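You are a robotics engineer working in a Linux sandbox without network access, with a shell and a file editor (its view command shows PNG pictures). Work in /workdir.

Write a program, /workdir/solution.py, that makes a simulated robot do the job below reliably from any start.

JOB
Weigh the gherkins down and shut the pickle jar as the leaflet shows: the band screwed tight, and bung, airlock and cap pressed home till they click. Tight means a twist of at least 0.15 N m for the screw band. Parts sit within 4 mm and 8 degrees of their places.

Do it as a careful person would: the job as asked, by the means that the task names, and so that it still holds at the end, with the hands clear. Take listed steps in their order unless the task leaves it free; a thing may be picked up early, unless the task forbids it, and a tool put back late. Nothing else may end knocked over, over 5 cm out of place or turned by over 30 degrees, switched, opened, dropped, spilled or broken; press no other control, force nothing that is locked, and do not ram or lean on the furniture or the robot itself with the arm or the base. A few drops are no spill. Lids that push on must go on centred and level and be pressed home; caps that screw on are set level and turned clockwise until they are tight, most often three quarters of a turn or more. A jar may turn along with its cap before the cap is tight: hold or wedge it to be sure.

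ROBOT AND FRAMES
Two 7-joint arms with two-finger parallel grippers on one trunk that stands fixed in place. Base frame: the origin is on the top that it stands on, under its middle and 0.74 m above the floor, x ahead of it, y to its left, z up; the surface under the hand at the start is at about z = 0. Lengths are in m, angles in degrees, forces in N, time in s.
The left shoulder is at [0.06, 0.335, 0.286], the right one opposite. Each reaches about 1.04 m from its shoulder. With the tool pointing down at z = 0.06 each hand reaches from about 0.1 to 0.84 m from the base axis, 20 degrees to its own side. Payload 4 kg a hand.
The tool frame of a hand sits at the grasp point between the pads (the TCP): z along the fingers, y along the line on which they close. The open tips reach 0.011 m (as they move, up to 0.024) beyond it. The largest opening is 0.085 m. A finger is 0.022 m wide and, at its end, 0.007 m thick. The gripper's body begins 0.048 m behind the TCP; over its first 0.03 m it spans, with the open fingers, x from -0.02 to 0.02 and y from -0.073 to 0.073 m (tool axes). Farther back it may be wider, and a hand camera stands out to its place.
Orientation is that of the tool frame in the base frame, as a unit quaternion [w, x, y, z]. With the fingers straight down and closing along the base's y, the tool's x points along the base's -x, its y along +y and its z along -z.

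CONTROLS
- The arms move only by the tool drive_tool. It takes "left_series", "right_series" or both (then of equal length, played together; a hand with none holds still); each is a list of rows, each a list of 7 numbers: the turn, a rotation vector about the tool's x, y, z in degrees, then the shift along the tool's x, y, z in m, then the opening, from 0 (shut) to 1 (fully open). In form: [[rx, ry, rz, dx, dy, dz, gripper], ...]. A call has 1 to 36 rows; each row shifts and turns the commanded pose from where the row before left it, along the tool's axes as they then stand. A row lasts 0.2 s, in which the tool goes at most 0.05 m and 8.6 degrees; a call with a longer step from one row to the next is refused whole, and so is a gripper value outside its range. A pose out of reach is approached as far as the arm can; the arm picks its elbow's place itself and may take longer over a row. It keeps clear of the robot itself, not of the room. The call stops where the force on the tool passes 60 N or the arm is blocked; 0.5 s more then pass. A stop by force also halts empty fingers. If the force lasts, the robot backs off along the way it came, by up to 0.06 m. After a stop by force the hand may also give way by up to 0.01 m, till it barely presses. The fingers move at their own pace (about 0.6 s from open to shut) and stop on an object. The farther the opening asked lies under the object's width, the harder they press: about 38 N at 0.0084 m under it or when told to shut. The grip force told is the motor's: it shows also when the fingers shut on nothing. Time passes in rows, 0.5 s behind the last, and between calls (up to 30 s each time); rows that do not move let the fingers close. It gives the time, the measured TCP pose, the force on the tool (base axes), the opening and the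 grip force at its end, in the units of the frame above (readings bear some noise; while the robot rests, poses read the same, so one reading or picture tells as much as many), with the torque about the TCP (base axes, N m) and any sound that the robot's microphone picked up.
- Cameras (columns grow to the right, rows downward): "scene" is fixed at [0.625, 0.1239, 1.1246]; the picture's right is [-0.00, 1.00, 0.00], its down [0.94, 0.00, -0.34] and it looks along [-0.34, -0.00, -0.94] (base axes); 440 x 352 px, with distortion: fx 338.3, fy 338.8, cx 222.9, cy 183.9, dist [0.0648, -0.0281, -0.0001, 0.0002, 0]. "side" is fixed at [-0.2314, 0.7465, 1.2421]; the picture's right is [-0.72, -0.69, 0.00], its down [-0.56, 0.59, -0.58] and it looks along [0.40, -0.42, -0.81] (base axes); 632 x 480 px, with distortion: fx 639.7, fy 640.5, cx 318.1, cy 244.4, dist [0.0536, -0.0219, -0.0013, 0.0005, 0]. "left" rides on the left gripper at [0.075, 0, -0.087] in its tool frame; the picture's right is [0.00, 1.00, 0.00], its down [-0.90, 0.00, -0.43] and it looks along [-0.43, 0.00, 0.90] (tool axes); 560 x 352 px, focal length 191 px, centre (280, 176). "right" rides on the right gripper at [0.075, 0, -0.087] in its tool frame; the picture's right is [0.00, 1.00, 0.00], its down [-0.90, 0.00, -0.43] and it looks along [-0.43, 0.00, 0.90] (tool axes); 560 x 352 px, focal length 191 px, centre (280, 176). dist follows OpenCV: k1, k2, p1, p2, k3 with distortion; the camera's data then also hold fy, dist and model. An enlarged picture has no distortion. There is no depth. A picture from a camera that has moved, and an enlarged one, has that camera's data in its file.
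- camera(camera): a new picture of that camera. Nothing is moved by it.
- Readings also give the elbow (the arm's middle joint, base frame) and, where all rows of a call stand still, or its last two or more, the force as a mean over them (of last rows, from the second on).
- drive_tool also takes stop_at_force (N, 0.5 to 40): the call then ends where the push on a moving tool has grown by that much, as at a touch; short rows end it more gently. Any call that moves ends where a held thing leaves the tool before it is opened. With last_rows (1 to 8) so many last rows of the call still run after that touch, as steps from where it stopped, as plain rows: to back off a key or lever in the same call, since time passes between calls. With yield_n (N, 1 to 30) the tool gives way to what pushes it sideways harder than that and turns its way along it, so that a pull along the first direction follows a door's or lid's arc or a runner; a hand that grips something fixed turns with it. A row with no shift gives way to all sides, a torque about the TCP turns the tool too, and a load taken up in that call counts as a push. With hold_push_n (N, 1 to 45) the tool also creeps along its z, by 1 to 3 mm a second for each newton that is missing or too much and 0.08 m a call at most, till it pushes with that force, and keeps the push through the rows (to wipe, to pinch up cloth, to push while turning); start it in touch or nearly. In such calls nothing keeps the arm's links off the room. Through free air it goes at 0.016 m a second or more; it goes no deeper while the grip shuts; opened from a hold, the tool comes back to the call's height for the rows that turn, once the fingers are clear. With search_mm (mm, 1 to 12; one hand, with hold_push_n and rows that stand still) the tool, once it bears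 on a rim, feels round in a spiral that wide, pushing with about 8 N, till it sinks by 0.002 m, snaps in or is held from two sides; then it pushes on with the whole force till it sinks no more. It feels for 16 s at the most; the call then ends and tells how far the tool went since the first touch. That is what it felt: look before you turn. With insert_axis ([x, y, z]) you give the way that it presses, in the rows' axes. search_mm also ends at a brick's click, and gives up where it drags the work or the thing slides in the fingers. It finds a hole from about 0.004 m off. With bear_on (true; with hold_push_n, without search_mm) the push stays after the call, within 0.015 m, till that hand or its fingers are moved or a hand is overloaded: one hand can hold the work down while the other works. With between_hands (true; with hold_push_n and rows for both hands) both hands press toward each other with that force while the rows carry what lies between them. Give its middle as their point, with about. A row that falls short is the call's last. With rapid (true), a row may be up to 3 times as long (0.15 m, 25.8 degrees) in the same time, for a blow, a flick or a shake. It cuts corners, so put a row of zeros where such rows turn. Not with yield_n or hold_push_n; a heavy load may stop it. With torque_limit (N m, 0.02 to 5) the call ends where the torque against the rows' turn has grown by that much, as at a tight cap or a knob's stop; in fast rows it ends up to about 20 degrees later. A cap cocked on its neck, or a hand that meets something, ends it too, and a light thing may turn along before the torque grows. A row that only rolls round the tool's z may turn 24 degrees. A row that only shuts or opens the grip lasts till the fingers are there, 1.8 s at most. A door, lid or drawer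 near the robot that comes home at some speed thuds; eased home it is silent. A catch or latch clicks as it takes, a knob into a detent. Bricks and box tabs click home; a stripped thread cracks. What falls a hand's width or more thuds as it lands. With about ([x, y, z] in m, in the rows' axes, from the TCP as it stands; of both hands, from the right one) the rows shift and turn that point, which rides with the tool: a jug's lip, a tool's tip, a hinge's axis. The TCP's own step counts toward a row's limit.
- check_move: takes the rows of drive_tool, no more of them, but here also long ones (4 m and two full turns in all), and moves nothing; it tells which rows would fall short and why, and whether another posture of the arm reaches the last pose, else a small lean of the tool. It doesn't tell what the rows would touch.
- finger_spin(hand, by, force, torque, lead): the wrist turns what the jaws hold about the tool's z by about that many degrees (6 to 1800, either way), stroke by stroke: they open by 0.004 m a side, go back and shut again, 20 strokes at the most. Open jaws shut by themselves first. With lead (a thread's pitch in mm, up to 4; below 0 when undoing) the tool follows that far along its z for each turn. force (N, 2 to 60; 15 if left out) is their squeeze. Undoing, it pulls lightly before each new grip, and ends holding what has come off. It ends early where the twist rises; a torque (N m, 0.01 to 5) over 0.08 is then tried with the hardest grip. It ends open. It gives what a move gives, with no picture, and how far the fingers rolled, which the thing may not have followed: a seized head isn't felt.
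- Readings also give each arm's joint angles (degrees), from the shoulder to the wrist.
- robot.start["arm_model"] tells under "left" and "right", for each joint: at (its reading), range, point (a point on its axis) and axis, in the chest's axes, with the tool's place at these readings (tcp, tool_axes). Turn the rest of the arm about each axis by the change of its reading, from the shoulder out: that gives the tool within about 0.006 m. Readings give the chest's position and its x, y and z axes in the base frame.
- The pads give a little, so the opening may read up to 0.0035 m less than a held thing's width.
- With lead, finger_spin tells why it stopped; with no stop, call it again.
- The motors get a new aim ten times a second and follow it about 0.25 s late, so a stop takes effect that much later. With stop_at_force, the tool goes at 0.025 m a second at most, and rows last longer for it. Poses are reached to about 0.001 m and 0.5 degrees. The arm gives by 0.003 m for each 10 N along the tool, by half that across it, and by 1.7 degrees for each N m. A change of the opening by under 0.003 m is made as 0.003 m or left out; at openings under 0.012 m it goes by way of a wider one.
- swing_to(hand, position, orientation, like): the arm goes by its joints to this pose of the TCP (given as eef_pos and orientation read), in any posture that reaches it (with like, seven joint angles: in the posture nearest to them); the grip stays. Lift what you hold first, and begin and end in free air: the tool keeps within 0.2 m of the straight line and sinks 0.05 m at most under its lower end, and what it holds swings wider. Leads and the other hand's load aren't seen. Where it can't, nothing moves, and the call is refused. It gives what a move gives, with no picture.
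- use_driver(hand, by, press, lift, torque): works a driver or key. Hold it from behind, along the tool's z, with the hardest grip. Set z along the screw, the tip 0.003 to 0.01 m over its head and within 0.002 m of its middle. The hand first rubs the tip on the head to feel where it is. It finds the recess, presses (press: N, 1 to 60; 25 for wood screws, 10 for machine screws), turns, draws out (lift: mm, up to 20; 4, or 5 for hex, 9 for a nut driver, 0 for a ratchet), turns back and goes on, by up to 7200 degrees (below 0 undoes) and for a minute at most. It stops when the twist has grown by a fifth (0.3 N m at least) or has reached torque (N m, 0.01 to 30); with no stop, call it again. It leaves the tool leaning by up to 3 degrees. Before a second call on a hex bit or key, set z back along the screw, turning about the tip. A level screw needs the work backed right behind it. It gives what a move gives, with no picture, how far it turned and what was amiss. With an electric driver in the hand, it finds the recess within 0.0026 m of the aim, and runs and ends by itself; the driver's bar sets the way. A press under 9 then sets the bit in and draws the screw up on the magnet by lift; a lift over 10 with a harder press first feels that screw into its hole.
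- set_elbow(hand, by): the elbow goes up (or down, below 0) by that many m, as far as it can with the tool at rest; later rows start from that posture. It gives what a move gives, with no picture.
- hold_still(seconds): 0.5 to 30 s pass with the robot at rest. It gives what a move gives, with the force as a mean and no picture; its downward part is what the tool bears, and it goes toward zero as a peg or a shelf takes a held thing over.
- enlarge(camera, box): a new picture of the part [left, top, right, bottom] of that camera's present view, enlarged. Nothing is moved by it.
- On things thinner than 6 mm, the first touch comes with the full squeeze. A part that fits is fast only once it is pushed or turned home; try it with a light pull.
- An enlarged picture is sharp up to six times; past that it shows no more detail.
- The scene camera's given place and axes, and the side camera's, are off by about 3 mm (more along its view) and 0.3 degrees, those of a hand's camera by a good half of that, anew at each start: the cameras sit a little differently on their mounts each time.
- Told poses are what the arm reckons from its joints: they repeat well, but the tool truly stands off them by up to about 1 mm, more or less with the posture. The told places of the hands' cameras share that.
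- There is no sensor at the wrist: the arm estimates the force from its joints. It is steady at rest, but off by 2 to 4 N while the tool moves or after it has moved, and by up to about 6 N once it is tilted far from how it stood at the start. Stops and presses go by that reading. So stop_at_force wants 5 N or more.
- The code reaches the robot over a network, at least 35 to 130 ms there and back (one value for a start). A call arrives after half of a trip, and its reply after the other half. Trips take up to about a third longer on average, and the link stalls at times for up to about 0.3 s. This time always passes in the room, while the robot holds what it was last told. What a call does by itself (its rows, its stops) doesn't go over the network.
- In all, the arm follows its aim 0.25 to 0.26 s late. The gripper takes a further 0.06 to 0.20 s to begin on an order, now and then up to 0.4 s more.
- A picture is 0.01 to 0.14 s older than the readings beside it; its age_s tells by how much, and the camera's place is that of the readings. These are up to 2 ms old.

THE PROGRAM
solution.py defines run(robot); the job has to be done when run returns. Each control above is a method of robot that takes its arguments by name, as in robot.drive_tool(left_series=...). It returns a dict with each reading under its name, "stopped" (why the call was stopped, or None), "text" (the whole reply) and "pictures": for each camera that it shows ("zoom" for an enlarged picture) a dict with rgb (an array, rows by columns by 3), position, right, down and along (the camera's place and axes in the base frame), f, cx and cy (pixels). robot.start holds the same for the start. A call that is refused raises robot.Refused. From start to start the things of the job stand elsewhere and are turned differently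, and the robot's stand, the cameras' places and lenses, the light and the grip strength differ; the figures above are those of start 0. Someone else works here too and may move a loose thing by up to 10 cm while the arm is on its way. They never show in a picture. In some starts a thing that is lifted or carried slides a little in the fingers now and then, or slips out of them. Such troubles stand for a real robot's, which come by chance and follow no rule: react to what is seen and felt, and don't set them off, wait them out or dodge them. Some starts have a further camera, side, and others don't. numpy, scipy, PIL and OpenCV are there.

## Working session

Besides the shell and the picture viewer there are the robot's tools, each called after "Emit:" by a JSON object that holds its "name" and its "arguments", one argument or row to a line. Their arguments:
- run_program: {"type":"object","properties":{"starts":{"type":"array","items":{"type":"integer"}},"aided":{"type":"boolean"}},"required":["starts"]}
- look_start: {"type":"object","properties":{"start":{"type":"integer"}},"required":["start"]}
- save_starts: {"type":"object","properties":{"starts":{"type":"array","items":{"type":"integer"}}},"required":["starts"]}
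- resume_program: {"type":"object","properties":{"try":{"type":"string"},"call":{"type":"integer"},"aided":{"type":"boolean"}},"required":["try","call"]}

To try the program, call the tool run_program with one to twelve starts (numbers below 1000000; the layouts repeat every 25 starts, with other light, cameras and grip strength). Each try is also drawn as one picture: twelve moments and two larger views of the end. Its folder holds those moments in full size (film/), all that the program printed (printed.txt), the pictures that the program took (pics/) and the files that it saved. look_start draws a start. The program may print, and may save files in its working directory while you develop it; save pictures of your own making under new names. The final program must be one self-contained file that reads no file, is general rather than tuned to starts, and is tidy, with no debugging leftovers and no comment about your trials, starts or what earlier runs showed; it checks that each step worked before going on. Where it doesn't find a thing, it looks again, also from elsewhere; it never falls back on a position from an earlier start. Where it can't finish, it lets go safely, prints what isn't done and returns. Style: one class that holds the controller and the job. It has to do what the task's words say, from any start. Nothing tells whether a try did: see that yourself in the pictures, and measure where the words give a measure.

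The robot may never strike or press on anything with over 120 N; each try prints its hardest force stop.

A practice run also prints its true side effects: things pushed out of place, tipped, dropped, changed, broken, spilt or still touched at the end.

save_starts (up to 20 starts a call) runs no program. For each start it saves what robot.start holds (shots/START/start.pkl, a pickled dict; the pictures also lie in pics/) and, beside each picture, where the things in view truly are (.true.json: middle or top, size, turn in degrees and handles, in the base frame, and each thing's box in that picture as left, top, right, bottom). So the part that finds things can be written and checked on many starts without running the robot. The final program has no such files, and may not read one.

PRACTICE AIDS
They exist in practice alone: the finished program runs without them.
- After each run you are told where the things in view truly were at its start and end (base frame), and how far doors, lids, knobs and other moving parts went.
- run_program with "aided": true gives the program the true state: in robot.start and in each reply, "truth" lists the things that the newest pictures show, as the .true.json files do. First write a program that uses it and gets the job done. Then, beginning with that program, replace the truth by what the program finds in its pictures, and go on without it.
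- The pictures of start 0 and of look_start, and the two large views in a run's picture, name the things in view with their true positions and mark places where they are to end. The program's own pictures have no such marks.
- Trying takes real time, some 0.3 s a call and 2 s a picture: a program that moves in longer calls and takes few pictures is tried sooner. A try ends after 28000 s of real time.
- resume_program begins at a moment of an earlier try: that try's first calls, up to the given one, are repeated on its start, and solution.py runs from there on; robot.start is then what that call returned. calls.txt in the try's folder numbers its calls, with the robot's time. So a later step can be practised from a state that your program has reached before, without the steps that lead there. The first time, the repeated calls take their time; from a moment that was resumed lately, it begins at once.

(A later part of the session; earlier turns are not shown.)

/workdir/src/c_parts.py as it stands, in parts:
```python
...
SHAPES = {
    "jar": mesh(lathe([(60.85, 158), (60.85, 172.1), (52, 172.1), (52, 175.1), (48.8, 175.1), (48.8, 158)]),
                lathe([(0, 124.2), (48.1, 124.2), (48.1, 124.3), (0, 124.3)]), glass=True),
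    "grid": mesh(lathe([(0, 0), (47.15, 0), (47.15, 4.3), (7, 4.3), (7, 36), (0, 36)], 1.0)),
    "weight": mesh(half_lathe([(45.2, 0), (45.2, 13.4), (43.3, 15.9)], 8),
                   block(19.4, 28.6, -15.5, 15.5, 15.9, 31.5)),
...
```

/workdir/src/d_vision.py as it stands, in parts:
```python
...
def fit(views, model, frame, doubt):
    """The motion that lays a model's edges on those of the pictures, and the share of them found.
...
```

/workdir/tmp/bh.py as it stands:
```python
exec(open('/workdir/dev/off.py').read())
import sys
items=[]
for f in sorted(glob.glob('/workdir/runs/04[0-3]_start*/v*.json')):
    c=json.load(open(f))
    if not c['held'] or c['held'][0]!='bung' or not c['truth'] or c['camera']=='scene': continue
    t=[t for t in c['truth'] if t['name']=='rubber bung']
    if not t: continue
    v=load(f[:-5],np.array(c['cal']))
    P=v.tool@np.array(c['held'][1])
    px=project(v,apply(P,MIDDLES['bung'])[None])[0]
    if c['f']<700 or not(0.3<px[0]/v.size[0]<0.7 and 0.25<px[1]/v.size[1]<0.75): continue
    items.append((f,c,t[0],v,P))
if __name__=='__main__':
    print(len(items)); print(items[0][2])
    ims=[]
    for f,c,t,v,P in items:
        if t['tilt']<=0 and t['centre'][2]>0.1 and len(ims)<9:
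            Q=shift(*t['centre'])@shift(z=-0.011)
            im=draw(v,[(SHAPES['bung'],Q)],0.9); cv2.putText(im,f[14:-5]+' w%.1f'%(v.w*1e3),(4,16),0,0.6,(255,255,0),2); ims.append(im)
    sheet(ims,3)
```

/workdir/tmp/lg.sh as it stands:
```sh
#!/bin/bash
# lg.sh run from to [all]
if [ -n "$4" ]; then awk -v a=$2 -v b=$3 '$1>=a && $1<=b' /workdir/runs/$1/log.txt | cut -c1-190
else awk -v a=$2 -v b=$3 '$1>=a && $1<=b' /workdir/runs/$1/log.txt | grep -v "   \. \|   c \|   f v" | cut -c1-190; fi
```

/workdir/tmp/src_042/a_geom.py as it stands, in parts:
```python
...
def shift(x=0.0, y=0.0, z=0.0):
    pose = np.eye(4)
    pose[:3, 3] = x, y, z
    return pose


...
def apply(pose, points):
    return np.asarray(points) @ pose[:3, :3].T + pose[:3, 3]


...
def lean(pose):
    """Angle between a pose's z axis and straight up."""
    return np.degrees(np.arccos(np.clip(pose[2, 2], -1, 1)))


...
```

View /workdir/tmp/m.png

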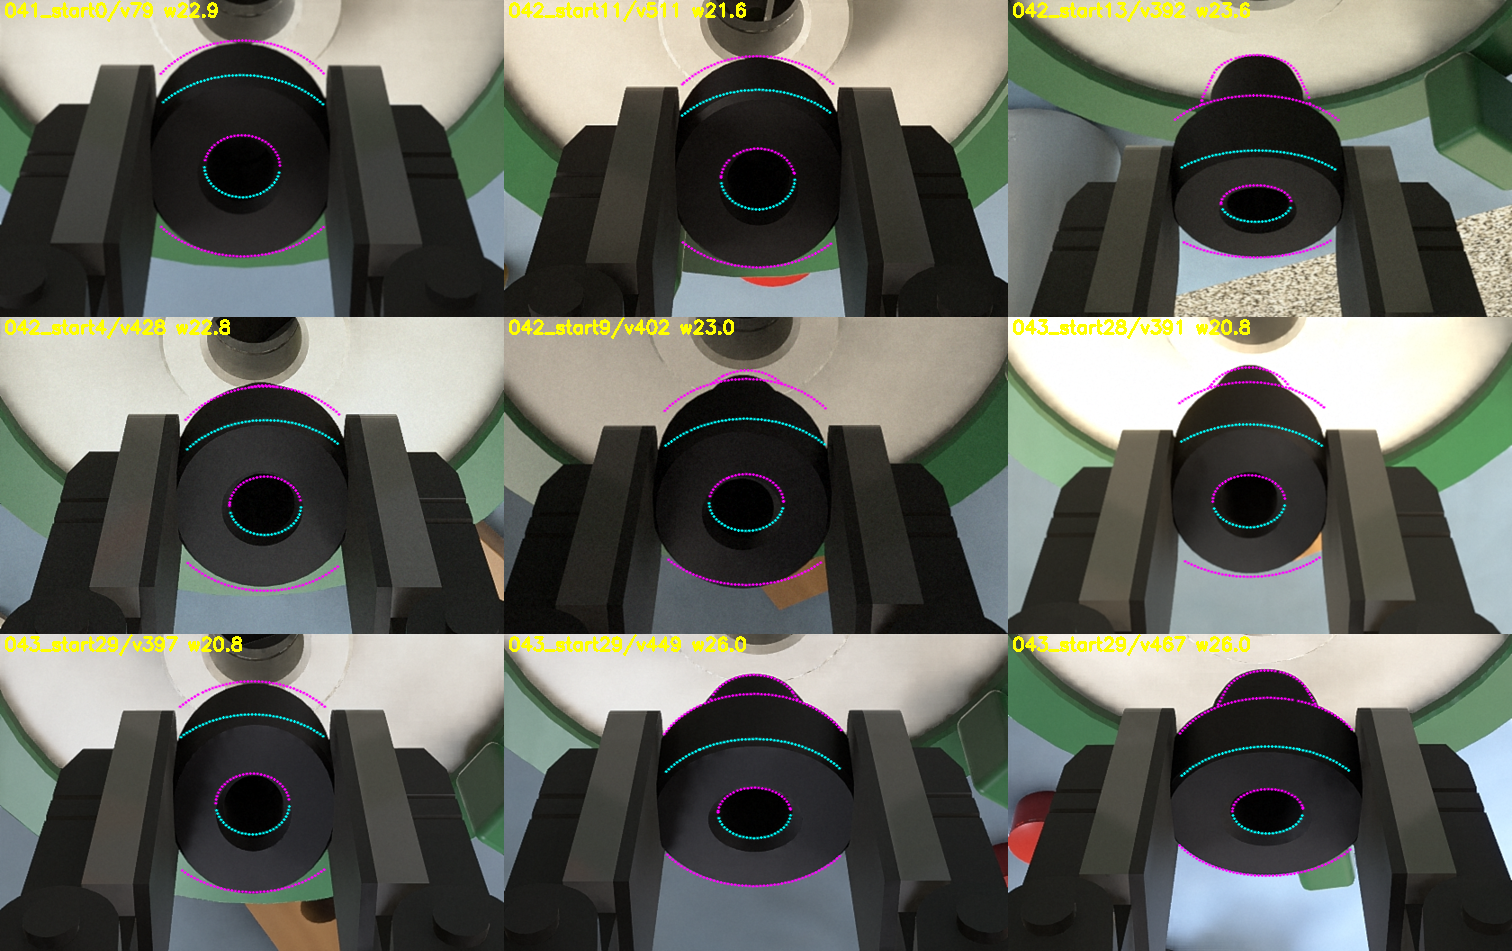

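```bash
cd /workdir; cat > tmp/bh2.py <<'EOF'
__name__='x'
exec(open('/workdir/tmp/bh.py').read())
from multiprocessing import Pool
def one(i):
    f,c,t,v,P=items[i]
    T=v.tool; Ti=np.linalg.inv(T)
    tr=apply(Ti,np.array(t['centre']))
    H=np.array(c['held'][1])
    def err(M): return (apply(Ti@M@T@H,np.array([0,0,0.011]))-tr)*1e3
    sq=np.eye(4); sq[1,1]=np.clip(v.w/0.028+0.02,0.3,1)
    out=f"{f[14:-5]:18s} w{v.w*1e3:.1f} lean{180-lean(T):3.0f} prior{err(np.eye(4))[[0,2]]}"
    for doubt in ((1, 0.4, 0.4, 0.4, 0.6, 0.7), (5, 0.4, 5, 0.6, 8, 1)):
        m,su=fit([v],[(SHAPES['bung'],T@sq@H)],T@shift(z=0.015),doubt)
        out+=f" | su{su:.2f} {err(m)[[0,2]]}"
    # squash scan
    best=[]
    for s in np.arange(0.7,1.01,0.025):
        sq[1,1]=s
        m,su=fit([v],[(SHAPES['bung'],T@sq@H)],T@shift(z=0.015),(1, 0.4, 1, 0.4, 1, 0.7)); best.append((su,s))
    out+=' best %.2f s=%.3f  (formula %.3f)'%(*max(best),v.w/0.028+0.02)
    return out
np.set_printoptions(precision=1,floatmode='fixed',sign=' ')
import concurrent.futures as cf
with cf.ThreadPoolExecutor(4) as p:
    for o in p.map(one,range(len(items))): print(o)
EOF
nproc; time python tmp/bh2.py
```

```text
2
041_start0/v13     w21.6 lean  0 prior[-0.50360182  0.36222269] | su0.63 [-0.10124424  0.19880177] | su0.68 [ 0.61779492 -0.7365449 ] best 0.93 s=0.850  (formula 0.791)
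041_start0/v33     w23.1 lean  0 prior[0.3766415  0.16195208] | su0.81 [-0.5436174   0.94342407] | su0.91 [-1.61896455  2.32569103] best 0.89 s=0.825  (formula 0.845)
041_start0/v53     w23.5 lean  0 prior[0.51106486 0.25219966] | su0.91 [-0.25085347  0.96944496] | su0.91 [-0.69537082  1.57197326] best 0.92 s=0.875  (formula 0.859)
041_start0/v72     w22.4 lean  0 prior[1.22308421 0.52288766] | su0.65 [-0.01543069  0.3912403 ] | su0.68 [0.13127514 0.24971629] best 0.86 s=0.875  (formula 0.820)
041_start0/v79     w22.9 lean  0 prior[-0.10425886  0.08512259] | su0.70 [-0.28582359 -0.01482194] | su0.70 [-0.26596423 -0.06067263] best 0.86 s=0.875  (formula 0.838)
042_start11/v377   w22.9 lean  0 prior[-0.25149524  0.77405698] | su0.69 [0.08928102 0.64232116] | su0.74 [ 0.61242287 -0.01901507] best 0.95 s=0.900  (formula 0.838)
042_start11/v397   w22.9 lean 41 prior[-0.01760156 -0.54472033] | su0.68 [ 0.40357891 -0.58583165] | su0.71 [ 0.69351361 -1.01247306] best 0.77 s=0.875  (formula 0.838)
042_start11/v404   w22.9 lean 21 prior[ 1.03134611 -0.42884714] | su0.67 [ 0.25281795 -0.56119119] | su0.69 [ 0.49303316 -1.00388932] best 0.78 s=0.875  (formula 0.838)
042_start11/v416   w26.0 lean 21 prior[ 0.63072579 -0.18479864] | su0.66 [ 0.71551992 -0.36771133] | su0.68 [ 0.9691842  -0.73213401] best 0.79 s=1.000  (formula 0.949)
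042_start11/v422   w26.0 lean 21 prior[-0.00204795 -0.19807721] | su0.67 [ 0.26788104 -0.18705397] | su0.69 [ 0.3600298  -0.32007792] best 0.76 s=1.000  (formula 0.949)
042_start11/v431   w26.0 lean 21 prior[0.61626845 0.12292122] | su0.63 [-0.26496736 -0.30482271] | su0.68 [ 0.03524449 -0.69942027] best 0.79 s=1.000  (formula 0.949)
042_start11/v437   w26.0 lean 21 prior[ 0.22456664 -0.24559122] | su0.63 [ 0.40515976 -0.43735125] | su0.66 [ 0.70410457 -0.82960733] best 0.75 s=1.000  (formula 0.949)
042_start11/v449   w26.0 lean 20 prior[-1.14903314  1.75628038] | su0.22 [0.88593233 1.97013025] | su0.62 [ 0.53511685 -0.25038337] best 0.25 s=0.975  (formula 0.949)
042_start11/v455   w26.0 lean 34 prior[ 1.14096698 -0.45684077] | su0.64 [ 0.9065431  -0.56028995] | su0.72 [ 4.78558407 -6.57187234] best 0.70 s=1.000  (formula 0.949)
042_start11/v465   w26.0 lean 38 prior[ 4.21758087 -6.56563612] | su0.65 [ 4.42692993 -6.39742605] | su0.66 [ 4.09574976 -5.92314678] best 0.71 s=0.925  (formula 0.949)
042_start11/v471   w26.0 lean 37 prior[ 4.43017984 -7.14283834] | su0.71 [ 4.50041361 -6.98334578] | su0.64 [ 1.04952999 -2.24266299] best 0.71 s=0.925  (formula 0.949)
042_start11/v483   w26.0 lean 37 prior[ 4.66120095 -6.85555518] | su0.72 [ 4.62320862 -6.75130666] | su0.73 [ 4.44155848 -6.48817427] best 0.76 s=0.925  (formula 0.949)
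042_start11/v487   w26.0 lean 37 prior[ 4.05597545 -5.69272042] | su0.69 [ 3.70952027 -5.70261461] | su0.60 [ 0.498474   -1.31238828] best 0.69 s=0.925  (formula 0.949)
042_start11/v504   w21.6 lean  0 prior[0.24569193 0.40288608] | su0.73 [0.3766067  0.29892285] | su0.78 [ 0.82097015 -0.24101646] best 0.92 s=0.850  (formula 0.791)
042_start11/v511   w21.6 lean  0 prior[-0.15623185 -0.30016528] | su0.74 [ 0.10135837 -0.29643938] | su0.74 [ 0.102562   -0.30565774] best 0.89 s=0.850  (formula 0.791)
042_start13/v385   w23.6 lean 25 prior[-0.16693748  0.27087191] | su0.74 [-0.27185622 -0.01567946] | su0.74 [-0.07619555 -0.3524241 ] best 0.77 s=0.850  (formula 0.863)
042_start13/v392   w23.6 lean 25 prior[-0.32300493  0.45081115] | su0.74 [-0.1980296   0.41174152] | su0.73 [-0.16864118  0.35925218] best 0.75 s=0.875  (formula 0.863)
042_start14/v368   w21.7 lean  0 prior[ 0.09347285 -0.5053665 ] | su0.75 [ 0.60230263 -0.45647944] | su0.75 [ 0.72955177 -0.60542921] best 0.91 s=0.850  (formula 0.795)
042_start16/v341   w22.7 lean 25 prior[-0.74683103  1.03880724] | su0.66 [-0.56912872  0.51692236] | su0.73 [-0.19876014 -0.06396486] best 0.77 s=0.850  (formula 0.831)
042_start16/v365   w23.5 lean 45 prior[-2.34527662  0.93016361] | su0.57 [-2.258185    0.81923328] | su0.65 [-1.13350852 -0.84692182] best 0.66 s=0.875  (formula 0.859)
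042_start16/v370   w23.5 lean 46 prior[-0.33714989 -0.24739923] | su0.69 [ 0.01161755 -0.2081355 ] | su0.70 [-0.08010289 -0.09690021] best 0.69 s=0.875  (formula 0.859)
042_start4/v421    w22.8 lean  0 prior[0.98196922 0.53592715] | su0.68 [1.26151526 0.37442397] | su0.70 [1.49112335 0.06063963] best 0.90 s=0.875  (formula 0.834)
042_start4/v428    w22.8 lean  0 prior[ 0.87281153 -0.52129644] | su0.68 [ 0.83216164 -0.38833432] | su0.70 [ 0.66040295 -0.08447953] best 0.90 s=0.875  (formula 0.834)
042_start5/v413    w22.8 lean 20 prior[ 0.70697719 -0.20506408] | su0.68 [ 0.66214644 -0.23419346] | su0.69 [ 1.85623014 -2.66123894] best 0.95 s=0.925  (formula 0.834)
042_start8/v362    w23.6 lean 10 prior[0.21182643 0.50136277] | su0.76 [0.85798125 0.36886423] | su0.76 [1.05904184 0.03856816] best 0.82 s=0.875  (formula 0.863)
042_start9/v395    w23.0 lean  5 prior[-0.86025445  1.70073687] | su0.81 [-1.20588648  1.52187565] | su0.82 [-1.11410568  1.39930909] best 0.82 s=0.850  (formula 0.841)
042_start9/v402    w23.0 lean  6 prior[-0.9936225   1.09985742] | su0.80 [-1.32477173  0.94809065] | su0.81 [-1.28463092  0.89031088] best 0.82 s=0.850  (formula 0.841)
043_start26/v365   w19.9 lean  0 prior[-0.46755097 -0.23792925] | su0.59 [-0.01200355 -0.33313371] | su0.66 [ 0.85491535 -1.4645371 ] best 0.92 s=0.775  (formula 0.731)
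043_start26/v372   w19.9 lean  1 prior[ 0.86997935 -0.97370037] | su0.68 [ 1.17555544 -0.87806871] | su0.64 [ 0.99787553 -0.60279871] best 0.85 s=0.750  (formula 0.731)
043_start27/v383   w21.2 lean  0 prior[-0.5568733  -0.51296755] | su0.93 [-1.01676603  0.00621542] | su0.91 [-1.58177842  0.72092858] best 0.91 s=0.775  (formula 0.777)
043_start27/v390   w21.2 lean  0 prior[-0.51330211  0.00481944] | su0.92 [-0.76468452  0.2497304 ] | su0.92 [-1.16398105  0.74010685] best 0.92 s=0.775  (formula 0.777)
043_start28/v384   w20.8 lean 10 prior[-0.12107566  1.22339293] | su0.80 [-0.25805512  1.21915102] | su0.79 [-0.25273648  1.2119283 ] best 0.83 s=0.750  (formula 0.763)
043_start28/v391   w20.8 lean 10 prior[0.08098077 0.75409343] | su0.82 [-0.04895647  0.88183469] | su0.81 [-0.11245605  0.98011047] best 0.83 s=0.750  (formula 0.763)
043_start29/v390   w20.8 lean  0 prior[0.6385834 0.6407684] | su0.76 [0.39869209 0.53629539] | su0.78 [0.78197773 0.06782388] best 0.90 s=0.800  (formula 0.763)
043_start29/v397   w20.8 lean  0 prior[-0.06914416  0.04109991] | su0.75 [-0.16577548 -0.15642497] | su0.82 [ 0.26950397 -0.71320242] best 0.87 s=0.800  (formula 0.763)
043_start29/v409   w26.0 lean  1 prior[0.11464901 0.37620777] | su0.57 [-0.0492945  -0.21086545] | su0.79 [ 2.06387615 -2.88203406] best 0.83 s=1.000  (formula 0.949)
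043_start29/v415   w26.0 lean  4 prior[ 2.50132594 -3.09950273] | su0.80 [ 2.43779455 -3.18448589] | su0.81 [ 2.48586331 -3.24554458] best 0.80 s=0.950  (formula 0.949)
043_start29/v425   w26.0 lean  4 prior[ 2.37796374 -2.37508757] | su0.73 [ 2.56422147 -2.47398209] | su0.74 [ 2.8210508  -2.78246987] best 0.75 s=0.950  (formula 0.949)
043_start29/v431   w26.0 lean  4 prior[ 2.81558508 -2.31123856] | su0.74 [ 2.8043931  -2.40979534] | su0.73 [ 2.8780253  -2.48975285] best 0.76 s=0.975  (formula 0.949)
043_start29/v443   w26.0 lean  5 prior[ 0.81975342 -3.07982993] | su0.31 [ 1.99134841 -2.74030537] | su0.70 [ 0.46416293 -1.35515084] best 0.43 s=0.975  (formula 0.949)
043_start29/v449   w26.0 lean 11 prior[ 0.99806258 -1.01896422] | su0.66 [ 0.87929108 -1.04047579] | su0.67 [ 0.88685038 -1.05195654] best 0.80 s=1.000  (formula 0.949)
043_start29/v461   w26.0 lean 11 prior[-0.34740895 -0.49971525] | su0.39 [-0.11800465 -0.42141166] | su0.63 [ 0.35209496 -1.38188038] best 0.74 s=1.000  (formula 0.949)
043_start29/v467   w26.0 lean 16 prior[ 1.44805758 -1.61462726] | su0.65 [ 1.33672835 -1.54928549] | su0.65 [ 1.3164511  -1.52456778] best 0.77 s=0.975  (formula 0.949)
043_start31/v402   w19.8 lean 10 prior[0.79793324 0.32986318] | su0.66 [ 0.52091342 -0.00604502] | su0.73 [ 0.90658618 -0.56709838] best 0.82 s=0.750  (formula 0.727)
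043_start31/v409   w19.8 lean 10 prior[ 0.82063072 -0.14406569] | su0.67 [ 0.72181445 -0.05900236] | su0.67 [0.63904055 0.0696598 ] best 0.81 s=0.750  (formula 0.727)
043_start32/v384   w20.9 lean  5 prior[-0.12744227  0.0503758 ] | su0.82 [-0.25947884  0.50981964] | su0.84 [-0.58129419  0.98275736] best 0.85 s=0.750  (formula 0.766)
043_start32/v391   w20.9 lean  5 prior[0.2981281 0.2564829] | su0.81 [-0.12660676  0.36616359] | su0.82 [-0.18435377  0.45584736] best 0.82 s=0.750  (formula 0.766)
043_start35/v393   w20.1 lean 45 prior[0.46658486 0.06426348] | su0.00 [0.46658486 0.06426348] | su0.00 [0.46658486 0.06426348] best 0.00 s=1.000  (formula 0.738)
043_start35/v400   w20.1 lean 45 prior[ 0.12801612 -0.0203323 ] | su0.56 [-0.27522888 -0.18848489] | su0.62 [ 0.41164907 -1.01021188] best 0.75 s=0.800  (formula 0.738)
043_start35/v413   w26.0 lean 43 prior[ 0.43272012 -0.89273817] | su0.52 [ 0.26325604 -0.8860186 ] | su0.64 [ 3.8592715  -6.79330169] best 0.64 s=1.000  (formula 0.949)
043_start35/v419   w26.0 lean 45 prior[ 4.17457992 -6.96793334] | su0.62 [ 4.23022915 -7.050748  ] | su0.65 [ 2.97960017 -4.72506825] best 0.60 s=0.950  (formula 0.949)
043_start35/v428   w26.0 lean 45 prior[ 4.18851657 -6.30887751] | su0.61 [ 4.51967819 -6.35163566] | su0.56 [ 1.76759513 -2.86771779] best 0.63 s=0.950  (formula 0.949)
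043_start35/v434   w26.0 lean 45 prior[ 4.19650654 -7.22191588] | su0.59 [ 4.07294984 -7.22677755] | su0.64 [ 4.13324926 -7.71952402] best 0.62 s=0.950  (formula 0.949)
043_start35/v446   w25.7 lean 45 prior[ 3.96669573 -6.77372593] | su0.62 [ 3.75983296 -7.31011122] | su0.65 [ 4.67119182 -8.64642576] best 0.68 s=0.950  (formula 0.938)
043_start35/v452   w25.7 lean 47 prior[ 3.77059605 -6.49832587] | su0.65 [ 3.92406995 -6.83888766] | su0.63 [ 4.75788923 -8.03368404] best 0.63 s=0.950  (formula 0.938)
043_start35/v464   w26.0 lean 48 prior[ 3.63558428 -7.41027783] | su0.63 [ 3.96290161 -7.36467805] | su0.60 [-0.07691841 -1.03938689] best 0.77 s=0.950  (formula 0.949)
043_start35/v470   w26.0 lean 48 prior[ 4.19082928 -6.21496273] | su0.63 [ 4.36644758 -6.13588083] | su0.62 [0.24613699 0.30851992] best 0.72 s=0.950  (formula 0.949)
043_start35/v482   w26.0 lean 48 prior[ 3.99919884 -6.65672354] | su0.67 [ 3.86484263 -6.63852815] | su0.68 [ 3.62858888 -6.26535978] best 0.75 s=0.975  (formula 0.949)
043_start35/v487   w26.0 lean 49 prior[ 2.57805268 -4.58290971] | su0.52 [ 1.72968666 -4.47233181] | su0.73 [ 3.77520987 -7.36481639] best 0.70 s=1.000  (formula 0.949)
043_start35/v505   w20.4 lean  0 prior[-0.84288513 -0.46411799] | su0.88 [-0.82651721  0.07086396] | su0.88 [-1.21761064  0.5678207 ] best 0.88 s=0.750  (formula 0.749)
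043_start35/v512   w20.4 lean  0 prior[-0.61380872  0.37086396] | su0.84 [-0.9166785   0.40140292] | su0.85 [-1.15645833  0.67065414] best 0.84 s=0.750  (formula 0.749)
043_start36/v433   w20.0 lean  0 prior[-1.45519801  0.18456517] | su0.64 [-0.18197283  0.07276396] | su0.70 [ 0.42822688 -0.73718315] best 0.95 s=0.800  (formula 0.734)
043_start36/v441   w20.0 lean  0 prior[ 0.14000905 -2.02488497] | su0.56 [ 2.00328121 -1.45044967] | su0.64 [ 1.2977672  -0.12019949] best 0.90 s=0.775  (formula 0.734)
043_start37/v377   w19.9 lean 10 prior[-1.303455   0.7638992] | su0.61 [-0.76979671  0.34850827] | su0.69 [-0.08242754 -0.68032339] best 0.90 s=0.800  (formula 0.731)
043_start37/v384   w19.9 lean 10 prior[-0.03921653 -1.29667899] | su0.73 [-0.06233205 -1.22971565] | su0.70 [-0.11805748 -1.13411654] best 0.84 s=0.775  (formula 0.731)
043_start38/v407   w20.3 lean  0 prior[ 1.39831119 -0.3462647 ] | su0.94 [1.33259864 0.39106072] | su0.92 [0.64257046 1.27032875] best 0.94 s=0.750  (formula 0.745)
043_start38/v414   w20.3 lean  0 prior[0.7819486  0.58850636] | su0.90 [-0.43613244  0.76815246] | su0.88 [-0.80750559  1.20285906] best 0.90 s=0.750  (formula 0.745)
043_start40/v364   w20.0 lean  5 prior[0.64430871 0.69483966] | su0.76 [0.37457183 0.5116475 ] | su0.81 [0.4940027  0.32458831] best 0.86 s=0.750  (formula 0.734)
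043_start40/v371   w20.0 lean  5 prior[-0.18720878 -4.04931203] | su0.69 [ 1.85484435 -2.95982941] | su0.74 [-0.10648711 -0.35021329] best 0.72 s=0.750  (formula 0.734)
043_start40/v383   w25.9 lean  6 prior[ 0.34100333 -1.30458791] | su0.40 [ 0.8071519  -1.07310797] | su0.67 [ 0.08170705 -0.53229929] best 0.76 s=0.975  (formula 0.945)
043_start40/v389   w25.9 lean 12 prior[-0.05442952  0.20329006] | su0.66 [0.10562585 0.1209604 ] | su0.64 [ 0.25197979 -0.07941754] best 0.80 s=0.975  (formula 0.945)
043_start5/v494    w20.4 lean 40 prior[0.15079574 0.66708435] | su0.00 [0.15079574 0.66708435] | su0.00 [0.15079574 0.66708435] best 0.00 s=1.000  (formula 0.749)
043_start5/v501    w20.4 lean 40 prior[-0.47492326 -1.38119085] | su0.39 [ 0.55026993 -1.08445295] | su0.67 [ 3.90417701 -6.34303609] best 0.61 s=0.775  (formula 0.749)
043_start5/v511    w26.0 lean 38 prior[ 3.6397469  -6.11629903] | su0.69 [ 3.68568513 -6.04216404] | su0.69 [ 3.62495945 -5.94910289] best 0.69 s=0.925  (formula 0.949)
043_start5/v517    w26.0 lean 38 prior[ 4.15925663 -6.08549956] | su0.64 [ 3.81383881 -6.20444158] | su0.64 [ 3.93051483 -6.3842134 ] best 0.68 s=0.925  (formula 0.949)
043_start5/v527    w26.0 lean 38 prior[ 2.74704509 -6.02775472] | su0.68 [ 2.81583273 -5.98770171] | su0.68 [ 2.68946166 -5.79841424] best 0.68 s=0.950  (formula 0.949)
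043_start5/v533    w26.0 lean 38 prior[ 3.02465952 -6.4014521 ] | su0.65 [ 3.50697493 -6.26763907] | su0.65 [ 1.16580969 -2.39261555] best 0.69 s=0.950  (formula 0.949)
real	0m35.754s
user	1m4.604s
sys	0m1.223s
```

```bash
cd /workdir; cat > tmp/bh3.py <<'EOF'
__name__='x'
exec(open('/workdir/tmp/bh.py').read())
def one(i):
    f,c,t,v,P=items[i]
    T=v.tool; Ti=np.linalg.inv(T)
    tr=apply(Ti,np.array(t['centre']))
    H=np.array(c['held'][1])
    def err(M): return (apply(Ti@M@T@H,np.array([0,0,0.011]))-tr)*1e3
    e0=err(np.eye(4))
    if e0[2]<-2.2 and e0[0]>2: return None
    def S(e): return '(%4.1f,%4.1f)'%(e[0],e[2])
    out=f"{f[14:-5]:18s} w{v.w*1e3:.1f} lean{180-lean(T):3.0f} prior{S(e0)}"
    res=[]
    for big,extras in (((5, 0.4, 5, 0.6, 8, 1),(0.02,)),((5, 0.4, 5, 0.6, 8, 1),(0.02,0.045,0.07)),((1.2, 0.4, 5, 0.6, 8, 1),(0.02,0.045,0.07)),((1.2, 0.4, 5, 0.6, 8, 1),(0.05,))):
        motion,support=np.eye(4),0.24
        for doubt in ((1, 0.4, 0.4, 0.4, 0.6, 0.7), big):
            fs=[]
            for x in extras:
                sq=np.eye(4); sq[1,1]=np.clip(v.w/0.028+x,0.3,1)
                fs.append(fit([v],[(SHAPES['bung'],T@sq@H)],T@shift(z=0.015),doubt))
            found=max(fs,key=lambda a:a[1])
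            if found[1]>support+0.06: motion,support=found
        out+=f" | su{support:.2f} {S(err(motion))}"; res.append(np.linalg.norm(err(motion)[[0,2]]))
    return out,res
import concurrent.futures as cf
R=[]
with cf.ThreadPoolExecutor(2) as p:
    for o in p.map(one,range(len(items))):
        if o:
            R.append(o[1])
            if max(o[1])>1.5: print(o[0])
R=np.array(R); print(len(R),np.sqrt((R**2).mean(0)),np.median(R,0),R.max(0))
EOF
time python tmp/bh3.py
```

```text
041_start0/v33     w23.1 lean  0 prior( 0.4, 0.2) | su0.91 (-1.6, 2.3) | su0.91 (-1.6, 2.3) | su0.91 (-1.5, 2.2) | su0.75 (-1.9, 2.8)
041_start0/v53     w23.5 lean  0 prior( 0.5, 0.3) | su0.91 (-0.3, 1.0) | su0.91 (-0.3, 1.0) | su0.91 (-0.3, 1.0) | su0.90 (-1.5, 2.7)
042_start11/v455   w26.0 lean 34 prior( 1.1,-0.5) | su0.72 ( 4.8,-6.6) | su0.77 ( 0.8,-0.4) | su0.77 ( 0.8,-0.4) | su0.71 ( 0.8,-0.5)
042_start16/v365   w23.5 lean 45 prior(-2.3, 0.9) | su0.65 (-1.1,-0.8) | su0.70 (-3.4, 2.1) | su0.61 (-2.4, 1.0) | su0.59 (-2.4, 1.0)
042_start5/v413    w22.8 lean 20 prior( 0.7,-0.2) | su0.68 ( 0.7,-0.2) | su0.84 ( 1.9,-3.0) | su0.77 ( 0.6,-0.2) | su0.75 ( 0.6,-0.2)
042_start9/v395    w23.0 lean  5 prior(-0.9, 1.7) | su0.81 (-1.2, 1.5) | su0.81 (-1.2, 1.5) | su0.81 (-1.2, 1.5) | su0.69 (-1.4, 1.8)
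042_start9/v402    w23.0 lean  6 prior(-1.0, 1.1) | su0.80 (-1.3, 0.9) | su0.80 (-1.3, 0.9) | su0.80 (-1.3, 0.9) | su0.67 (-1.5, 1.2)
043_start26/v365   w19.9 lean  0 prior(-0.5,-0.2) | su0.66 ( 0.9,-1.5) | su0.93 (-0.3, 0.1) | su0.93 (-0.3, 0.1) | su0.90 (-0.1,-0.3)
043_start27/v383   w21.2 lean  0 prior(-0.6,-0.5) | su0.93 (-1.0, 0.0) | su0.93 (-1.0, 0.0) | su0.93 (-1.0, 0.0) | su0.76 (-2.2, 1.5)
043_start27/v390   w21.2 lean  0 prior(-0.5, 0.0) | su0.92 (-0.8, 0.2) | su0.92 (-0.8, 0.2) | su0.92 (-0.8, 0.2) | su0.71 (-1.8, 1.5)
043_start28/v384   w20.8 lean 10 prior(-0.1, 1.2) | su0.80 (-0.3, 1.2) | su0.80 (-0.3, 1.2) | su0.80 (-0.3, 1.2) | su0.69 (-0.5, 1.5)
043_start29/v409   w26.0 lean  1 prior( 0.1, 0.4) | su0.79 ( 2.1,-2.9) | su0.86 (-0.9, 0.7) | su0.86 (-0.9, 0.7) | su0.81 (-0.3, 0.0)
043_start29/v467   w26.0 lean 16 prior( 1.4,-1.6) | su0.65 ( 1.3,-1.5) | su0.78 ( 0.4,-0.2) | su0.79 ( 0.4,-0.3) | su0.70 ( 1.0,-1.2)
043_start32/v384   w20.9 lean  5 prior(-0.1, 0.1) | su0.82 (-0.3, 0.5) | su0.82 (-0.3, 0.5) | su0.82 (-0.3, 0.5) | su0.64 (-0.8, 1.3)
043_start35/v413   w26.0 lean 43 prior( 0.4,-0.9) | su0.64 ( 3.9,-6.8) | su0.63 ( 0.2,-0.9) | su0.63 ( 0.2,-0.9) | su0.64 ( 1.0,-2.8)
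043_start35/v505   w20.4 lean  0 prior(-0.8,-0.5) | su0.88 (-0.8, 0.1) | su0.88 (-0.8, 0.1) | su0.88 (-0.8, 0.1) | su0.75 (-1.9, 1.5)
043_start35/v512   w20.4 lean  0 prior(-0.6, 0.4) | su0.84 (-0.9, 0.4) | su0.84 (-0.9, 0.4) | su0.84 (-0.9, 0.4) | su0.75 (-2.7, 2.6)
043_start38/v407   w20.3 lean  0 prior( 1.4,-0.3) | su0.94 ( 1.3, 0.4) | su0.94 ( 1.3, 0.4) | su0.94 ( 1.3, 0.4) | su0.82 (-0.1, 2.2)
043_start38/v414   w20.3 lean  0 prior( 0.8, 0.6) | su0.90 (-0.4, 0.8) | su0.90 (-0.4, 0.8) | su0.90 (-0.4, 0.8) | su0.77 (-1.6, 2.2)
043_start40/v371   w20.0 lean  5 prior(-0.2,-4.0) | su0.69 ( 1.9,-3.0) | su0.86 (-0.6, 0.4) | su0.86 (-0.6, 0.4) | su0.85 (-0.7, 0.5)
043_start5/v501    w20.4 lean 40 prior(-0.5,-1.4) | su0.67 ( 3.9,-6.3) | su0.68 ( 0.3,-0.6) | su0.70 ( 0.2,-0.4) | su0.68 ( 0.4,-0.6)
62 [2.07 1.12 0.94 1.39] [0.8  0.8  0.79 0.73] [8.13 4.01 2.69 3.69]
real	0m32.726s
user	0m57.508s
sys	0m0.742s
```

```bash
cd /workdir; for r in 37 38 40 36 5 26 27 31 32 28 29 35; do echo -n "$r: "; grep "= sight" runs/043_start$r/log.txt | sed -E 's/^ *([0-9]+).*T\(([-0-9]+),([-0-9]+),88 f0 y([-0-9]+).*/\1:(\2,\3,\4)/' | awk -F: '$2!=p{printf "%s ",$0; p=$2}'; echo; done; grep -i "weight\|jar" runs/043_start35/printed.txt | tail; ls runs/043_start35 | grep -v "^v"
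```

```text
37: 60:(340,-100,-90) 381:(341,-96,-94) 434:(341,-96,-92) 
38: 76:(290,50,-90) 411:(290,51,-94) 451:(290,52,-94) 
40: 61:(340,0,-90) 368:(340,2,-91) 
36: 133:(340,0,-90) 437:(341,0,-92) 508:(341,1,-91) 
5: 42:(290,-50,-90) 498:(289,-43,-97) 572:(289,-42,-93) 612:(288,-46,-94) 
26: 60:(340,0,-90) 369:(341,0,-90) 
27: 61:(340,-50,-90) 387:(342,-41,-100) 
31: 60:(500,40,0) 406:(500,40,-1) 459:(500,40,1) 
32: 76:(340,100,-90) 388:(339,103,-94) 456:(339,103,-93) 
28: 78:(500,40,0) 388:(502,41,-1) 455:(502,40,-1) 
29: 60:(500,40,0) 394:(499,50,-10) 446:(499,50,-9) 464:(499,51,-9) 532:(499,50,-8) 
35: 41:(290,-50,-90) 397:(293,-38,-102) 431:(293,-38,-103) 449:(293,-38,-102) 550:(293,-39,-102) 586:(294,-42,-102) 
The gherkins are weighed down and the jar is shut.
calls.txt
film
film.png
log.txt
pics
printed.txt
solution.py
state109.pkl
state141.pkl
state186.pkl
state218.pkl
state237.pkl
state26.pkl
state272.pkl
state380.pkl
state532.pkl
state569.pkl
state58.pkl
state604.pkl
```

```bash
cd /workdir; cat tmp/wt.py; python tmp/wt.py 043_start{37,38,40,36,5,26,27,31,32,28,29,35}; tmp/lg.sh 043_start35 340 380 a
```

```text
exec(open('/workdir/dev/off.py').read())
import sys,re
for r in sys.argv[1:]:
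    fs=sorted(glob.glob(f'/workdir/runs/{r}/v*.json'),key=lambda f:int(re.findall(r'v(\d+)',f)[-1])); last=None; print('==',r)
    for f in fs:
        c=json.load(open(f)); T=c['truth'] or []
        jar=[t for t in T if 'pickle jar' in t['name']]; g=[t for t in T if 'grid' in t['name'] and t['centre'][2]>.1]
        if not jar or not g or 'lid' in c['built']: continue
        J=np.linalg.inv(shift(*jar[0]['centre'][:2])@rot(2,jar[0]['yaw']))
        s=' '.join('%s(%.0f,%.0f,%.0f y%.0f)'%(t['name'][-4:],*(apply(J,t['centre'])*1e3),wrap(t['yaw']-jar[0]['yaw'],180)*('weight' in t['name'])) for t in g+[t for t in T if 'weight' in t['name'] and .1<t['centre'][2]<.16])
        if s!=last: print(os.path.basename(f)[:-5],s)
        last=s
== 043_start37
v60 grid(-33,-112,239 y-0)
v63 grid(0,0,218 y-0)
v77 grid(0,0,144 y-0)
v109 grid(1,1,144 y-0) ight(-27,-1,146 y2)
v139 grid(1,1,144 y-0) ight(-27,-1,146 y2) ight(27,1,146 y2)
== 043_start38
v76 grid(17,-107,248 y-0)
v79 grid(0,0,218 y-0)
v93 grid(1,-1,144 y-0)
v149 grid(2,-1,144 y-0) ight(28,0,146 y2)
v181 grid(2,-1,144 y-0) ight(-26,-2,146 y2) ight(28,0,146 y2)
== 043_start40
v61 grid(-93,63,244 y0)
v64 grid(1,0,218 y0)
v78 grid(2,0,144 y0)
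v112 grid(2,0,144 y0) ight(-26,0,146 y-1)
v146 grid(2,0,144 y0) ight(-26,0,146 y-1) ight(30,0,146 y-1)
== 043_start36
v133 grid(-116,27,229 y0)
v136 grid(0,1,214 y0)
v149 grid(2,1,144 y0)
v182 grid(2,1,144 y0) ight(30,2,146 y2)
v212 grid(2,1,144 y0) ight(-27,0,146 y2) ight(30,2,146 y2)
== 043_start5
v42 grid(117,17,233 y-0)
v45 grid(0,0,217 y-0)
v58 grid(0,1,144 y-0)
v91 grid(0,1,144 y-0) ight(-26,2,146 y0)
v124 grid(0,1,144 y-0) ight(26,1,146 y0) ight(-26,2,146 y0)
== 043_start26
v60 grid(-95,63,243 y-0)
v63 grid(0,1,218 y-0)
v77 grid(1,2,144 y-0)
v111 grid(1,2,144 y-0) ight(-27,1,146 y0)
v142 grid(1,2,144 y-0) ight(29,1,146 y0) ight(-27,1,146 y0)
== 043_start27
v61 grid(-28,-115,233 y-0)
v64 grid(0,0,218 y-0)
v78 grid(0,0,144 y-0)
v112 grid(0,0,144 y-0) ight(-28,-1,146 y1)
v164 grid(0,0,144 y-0) ight(28,0,146 y2) ight(-28,-1,146 y1)
== 043_start31
v60 grid(33,-112,239 y0)
v63 grid(1,0,218 y0)
v77 grid(2,1,144 y0)
v111 grid(1,1,144 y0) ight(-26,1,146 y-2)
v144 grid(1,1,144 y0) ight(-26,1,146 y-2) ight(30,0,146 y-1)
== 043_start32
v76 grid(105,54,232 y-0)
v79 grid(0,0,218 y-0)
v93 grid(-1,0,144 y-0)
v127 grid(-1,0,144 y-0) ight(-30,0,146 y2)
v161 grid(0,0,144 y-0) ight(26,0,146 y1) ight(-30,0,146 y2)
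== 043_start28
v78 grid(34,-111,240 y0)
v81 grid(1,1,217 y0)
v95 grid(1,1,144 y0)
v129 grid(1,0,144 y0) ight(28,1,146 y0)
v162 grid(1,0,144 y0) ight(28,1,146 y0) ight(-27,1,146 y0)
== 043_start29
v60 grid(34,-110,239 y0)
v63 grid(1,0,217 y0)
v77 grid(0,1,144 y0)
v110 grid(0,1,144 y0) ight(29,1,146 y-1)
v145 grid(0,1,144 y0) ight(-28,1,146 y0) ight(29,1,146 y-1)
== 043_start35
v41 grid(-28,-115,234 y-0)
v44 grid(-1,1,218 y-0)
v58 grid(-1,0,144 y-0)
v88 grid(-2,0,144 y-0)
v109 grid(-1,1,144 y-0) ight(26,-1,146 y0)
v141 grid(-1,1,144 y-0) ight(26,-1,146 y0) ight(-29,0,146 y-1)
 340       . drive r (320.1,-100.4,213.4 y-64 t179.4) F [-3.5  5.  30.1] w12.1/43  Mz0.33
 341       . drive r (315.5,-102.4,213.3 y-69 t179.4) F [-6.3  4.7 31.1] w12.1/44  Mz0.24
 342       . drive r (310.2,-104.1,213.1 y-74 t179.4) F [-5.7  5.2 29.6] w12.1/44  Mz0.25
 343       . drive r (305.0,-105.1,213.1 y-79 t179.3) F [-7.1  6.3 28.2] w12.1/44  Mz0.44
 344       . drive r (299.9,-105.9,212.6 y-84 t179.1) F [-4.9  7.8 28.5] w12.1/44  Mz0.38
 345       . drive r (295.0,-106.6,212.7 y-89 t179.1) F [-5.8  7.9 30.4] w12.1/43  Mz0.44
 346       . drive r (289.0,-106.2,212.3 y-94 t179.0) F [-6.2  6.8 30.8] w12.1/44  Mz0.53
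 347       . drive r (283.9,-105.5,212.5 y-99 t179.0) F [-7.   6.1 30.2] w12.1/44  Mz0.57
 348       . drive r (278.9,-104.4,212.3 y-104 t179.0) F [-6.2  6.6 27.8] w12.1/44  Mz0.32
 349       . drive r (273.4,-103.3,211.9 y-109 t178.9) F [-7.1  6.  31.5] w12.1/43  Mz0.27
 350       . drive r (268.5,-101.3,212.0 y-114 t178.9) F [-6.5  5.8 30.6] w12.1/44  Mz0.59
 351       . drive r (267.9,-101.3,212.1 y-114 t178.8) F [-1.6 10.9 -0.5] w12.1/43  Mz0.46
 351   = twist right -> (219.2,False) 
 352      . drive r (267.9,-100.9,212.0 y-114 t178.9) F [-0.3  1.2 -2.2] w24.0/0  Mz0.02
 353      . drive r (267.7,-105.0,260.9 y-115 t179.8) F [ 0.9  1.1 -1.6] w24.0/0  Mz0.10
 354       . drive r (268.1,-104.8,260.2 y-115 t179.8) F [ 0.9  1.1 -1.7] w85.2/0  Mz-0.02
 355       . swing r (332.8,-15.8,240.1 y-115 t179.6) F [ 1.3  2.4 -1.3] w85.2/0  [ 50  18  -1  97   0  64 164]
 357       f v357 [2.0, 2.0, 2.0, 2.0, 2.0, 3.0] su 0.93 [3.5 5.3 0.1 0.1 0.8 0.6]
 357   = inspect right band -> (294.0,-45.1,159.3 y66 t0.8) T(293,-44,182 f159 y66 t0)
 358      . swing r (319.0,11.8,264.3 y66 t179.8) F [-1.   1.  -1.4] w85.2/0  [ 52  19   2  92  -1  69 -13]
 359      . drive r (319.0,11.7,264.1 y66 t179.8) F [-1.1  0.9 -1.6] w25.7/0  Mz-0.08
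 360       . drive r (318.2,11.7,243.3 y66 t179.7) F [ 0.1  0.7 -0.8] w25.7/0  Mz-0.07
 361        . drive r (318.5,11.8,213.0 y66 t179.7) F [ 1.7  1.2 -1. ] w25.7/0  Mz0.03
 361    = feel right -> 0.0008359 
 362       . drive r (318.1,12.0,213.2 y66 t179.7) F [ 0.1  1.9 -0.6] w12.1/44  Mz0.00
 362   = close_on right -> True 
 362   { twist right 180 False .
 363       . drive r (318.2,12.1,213.1 y66 t179.7) F [-4.8 -3.4 30. ] w12.1/44  Mz-0.15
 364       . drive r (322.9,10.1,213.1 y61 t179.6) F [-5.5 -4.6 29.6] w12.1/44  Mz-0.11
 365       . drive r (327.3,7.1,212.9 y56 t179.6) F [-6.8 -5.4 30.3] w12.1/44  Mz-0.03
 366       . drive r (332.3,4.2,212.8 y51 t179.6) F [-7.3 -5.2 29.7] w12.1/44  Mz-0.16
 367       . drive r (335.7,0.4,212.7 y46 t179.4) F [-7.5 -3.5 29.7] w12.1/44  Mz-0.06
 368       . drive r (339.8,-2.9,212.7 y41 t179.5) F [-7.9 -4.2 30.8] w12.1/44  Mz0.06
 369       . drive r (343.0,-7.1,212.5 y36 t179.5) F [-8.9 -3.4 28.5] w12.1/44  Mz-0.04
 370       . drive r (345.6,-11.0,212.4 y32 t179.4) F [-7.4 -2.4 30.3] w12.1/44  Mz0.17
 371       . drive r (347.2,-12.2,212.2 y27 t179.4) F [-9.4  3.7 29.2] w12.1/44  Mz0.11
 372       . drive r (348.4,-12.7,212.2 y25 t179.1) F [-10.4   6.4  27.9] w12.1/43  Mz0.11
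 373       . drive r (348.8,-13.0,212.2 y24 t179.1) F [-5.4  8.7  6. ] w12.1/43  Mz-0.06
 374       . drive r (348.9,-13.0,212.2 y25 t179.3) F [-4.8  7.1  6.6] w12.1/44  Mz-0.71
 374   = twist right -> (41.37,True) 
 375      . drive r (348.8,-12.9,212.1 y25 t179.3) F [-0.4  2.1 -1.5] w24.0/0  Mz-0.04
 376      . drive r (350.4,-16.3,257.5 y26 t179.8) F [-1.2  0.3 -1.3] w24.0/0  Mz0.01
 377       . drive r (350.4,-16.2,257.4 y26 t179.8) F [-1.2  0.3 -1.3] w85.2/0  Mz0.01
 378       . swing r (248.7,-66.8,242.3 y26 t179.8) F [ 0.7  1.2 -2. ] w85.2/0  [ 54   6   0 112   0  61  28]
 380       f v380 [2.0, 2.0, 2.0, 2.0, 2.0, 3.0] su 0.95 [-1.6  6.9 -0.1  0.4 -0.2 -0.3]
 380   = inspect right band -> (292.5,-38.0,158.6 y25 t0.5) T(293,-38,181 f158 y24 t0)
 380  = tighten -> None 
 380  { fit_part bung
 380   { pick bung
 380    = plan bung -> (21.84,left,404) 
```

```bash
cd /workdir; sed "s/ or 'lid' in c\['built'\]//; s/if not jar or not g/if not jar/; s/for t in g+\[/for t in [/" tmp/wt.py > tmp/wt2.py; python tmp/wt2.py 043_start{37,38,40,36,5,26,27,31,32,28,29,35} | awk '/==/{print; next} NF>=3' | cut -c1-100 | awk '/==/{print last; print; next}{last=$0}END{print last}'; python tmp/wt2.py 043_start35 | awk 'NF>=3'
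```

```text
== 043_start37
v421 ight(-28,-1,146 y2) ight(26,1,146 y3)
== 043_start38
v438 ight(-26,-2,146 y2) ight(28,-0,146 y2)
== 043_start40
v351 ight(-26,1,146 y-1) ight(30,-0,146 y-1)
== 043_start36
v496 ight(-27,-0,146 y0) ight(30,1,146 y0)
== 043_start5
v600 ight(24,7,146 y4) ight(-30,-2,146 y2)
== 043_start26
v437 ight(29,0,146 y-1) ight(-26,0,146 y-1)
== 043_start27
v370 ight(28,-0,146 y2) ight(-28,-1,146 y2)
== 043_start31
v447 ight(-25,0,146 y-3) ight(30,-2,146 y-2)
== 043_start32
v443 ight(26,-1,146 y1) ight(-29,-1,146 y2)
== 043_start28
v443 ight(27,0,146 y0) ight(-28,1,146 y0)
== 043_start29
v443 ight(-29,2,146 y-1) ight(29,2,146 y-1)
== 043_start35
v574 ight(27,-3,146 y-12) ight(-24,3,146 y-5)
v109 ight(26,-1,146 y0)
v141 ight(26,-1,146 y0) ight(-29,0,146 y-1)
v357 ight(26,0,146 y1) ight(-29,0,146 y0)
v380 ight(26,-1,146 y0) ight(-29,1,146 y-1)
v413 ight(26,-1,146 y0) ight(-29,0,146 y-1)
v428 ight(27,0,146 y1) ight(-28,1,146 y0)
v446 ight(27,-0,146 y0) ight(-28,1,146 y-1)
v464 ight(27,-0,146 y0) ight(-28,0,146 y-1)
v482 ight(28,-0,146 y0) ight(-27,0,146 y-1)
v537 ight(27,-0,146 y0) ight(-28,0,146 y-1)
v574 ight(27,-3,146 y-12) ight(-24,3,146 y-5)
```

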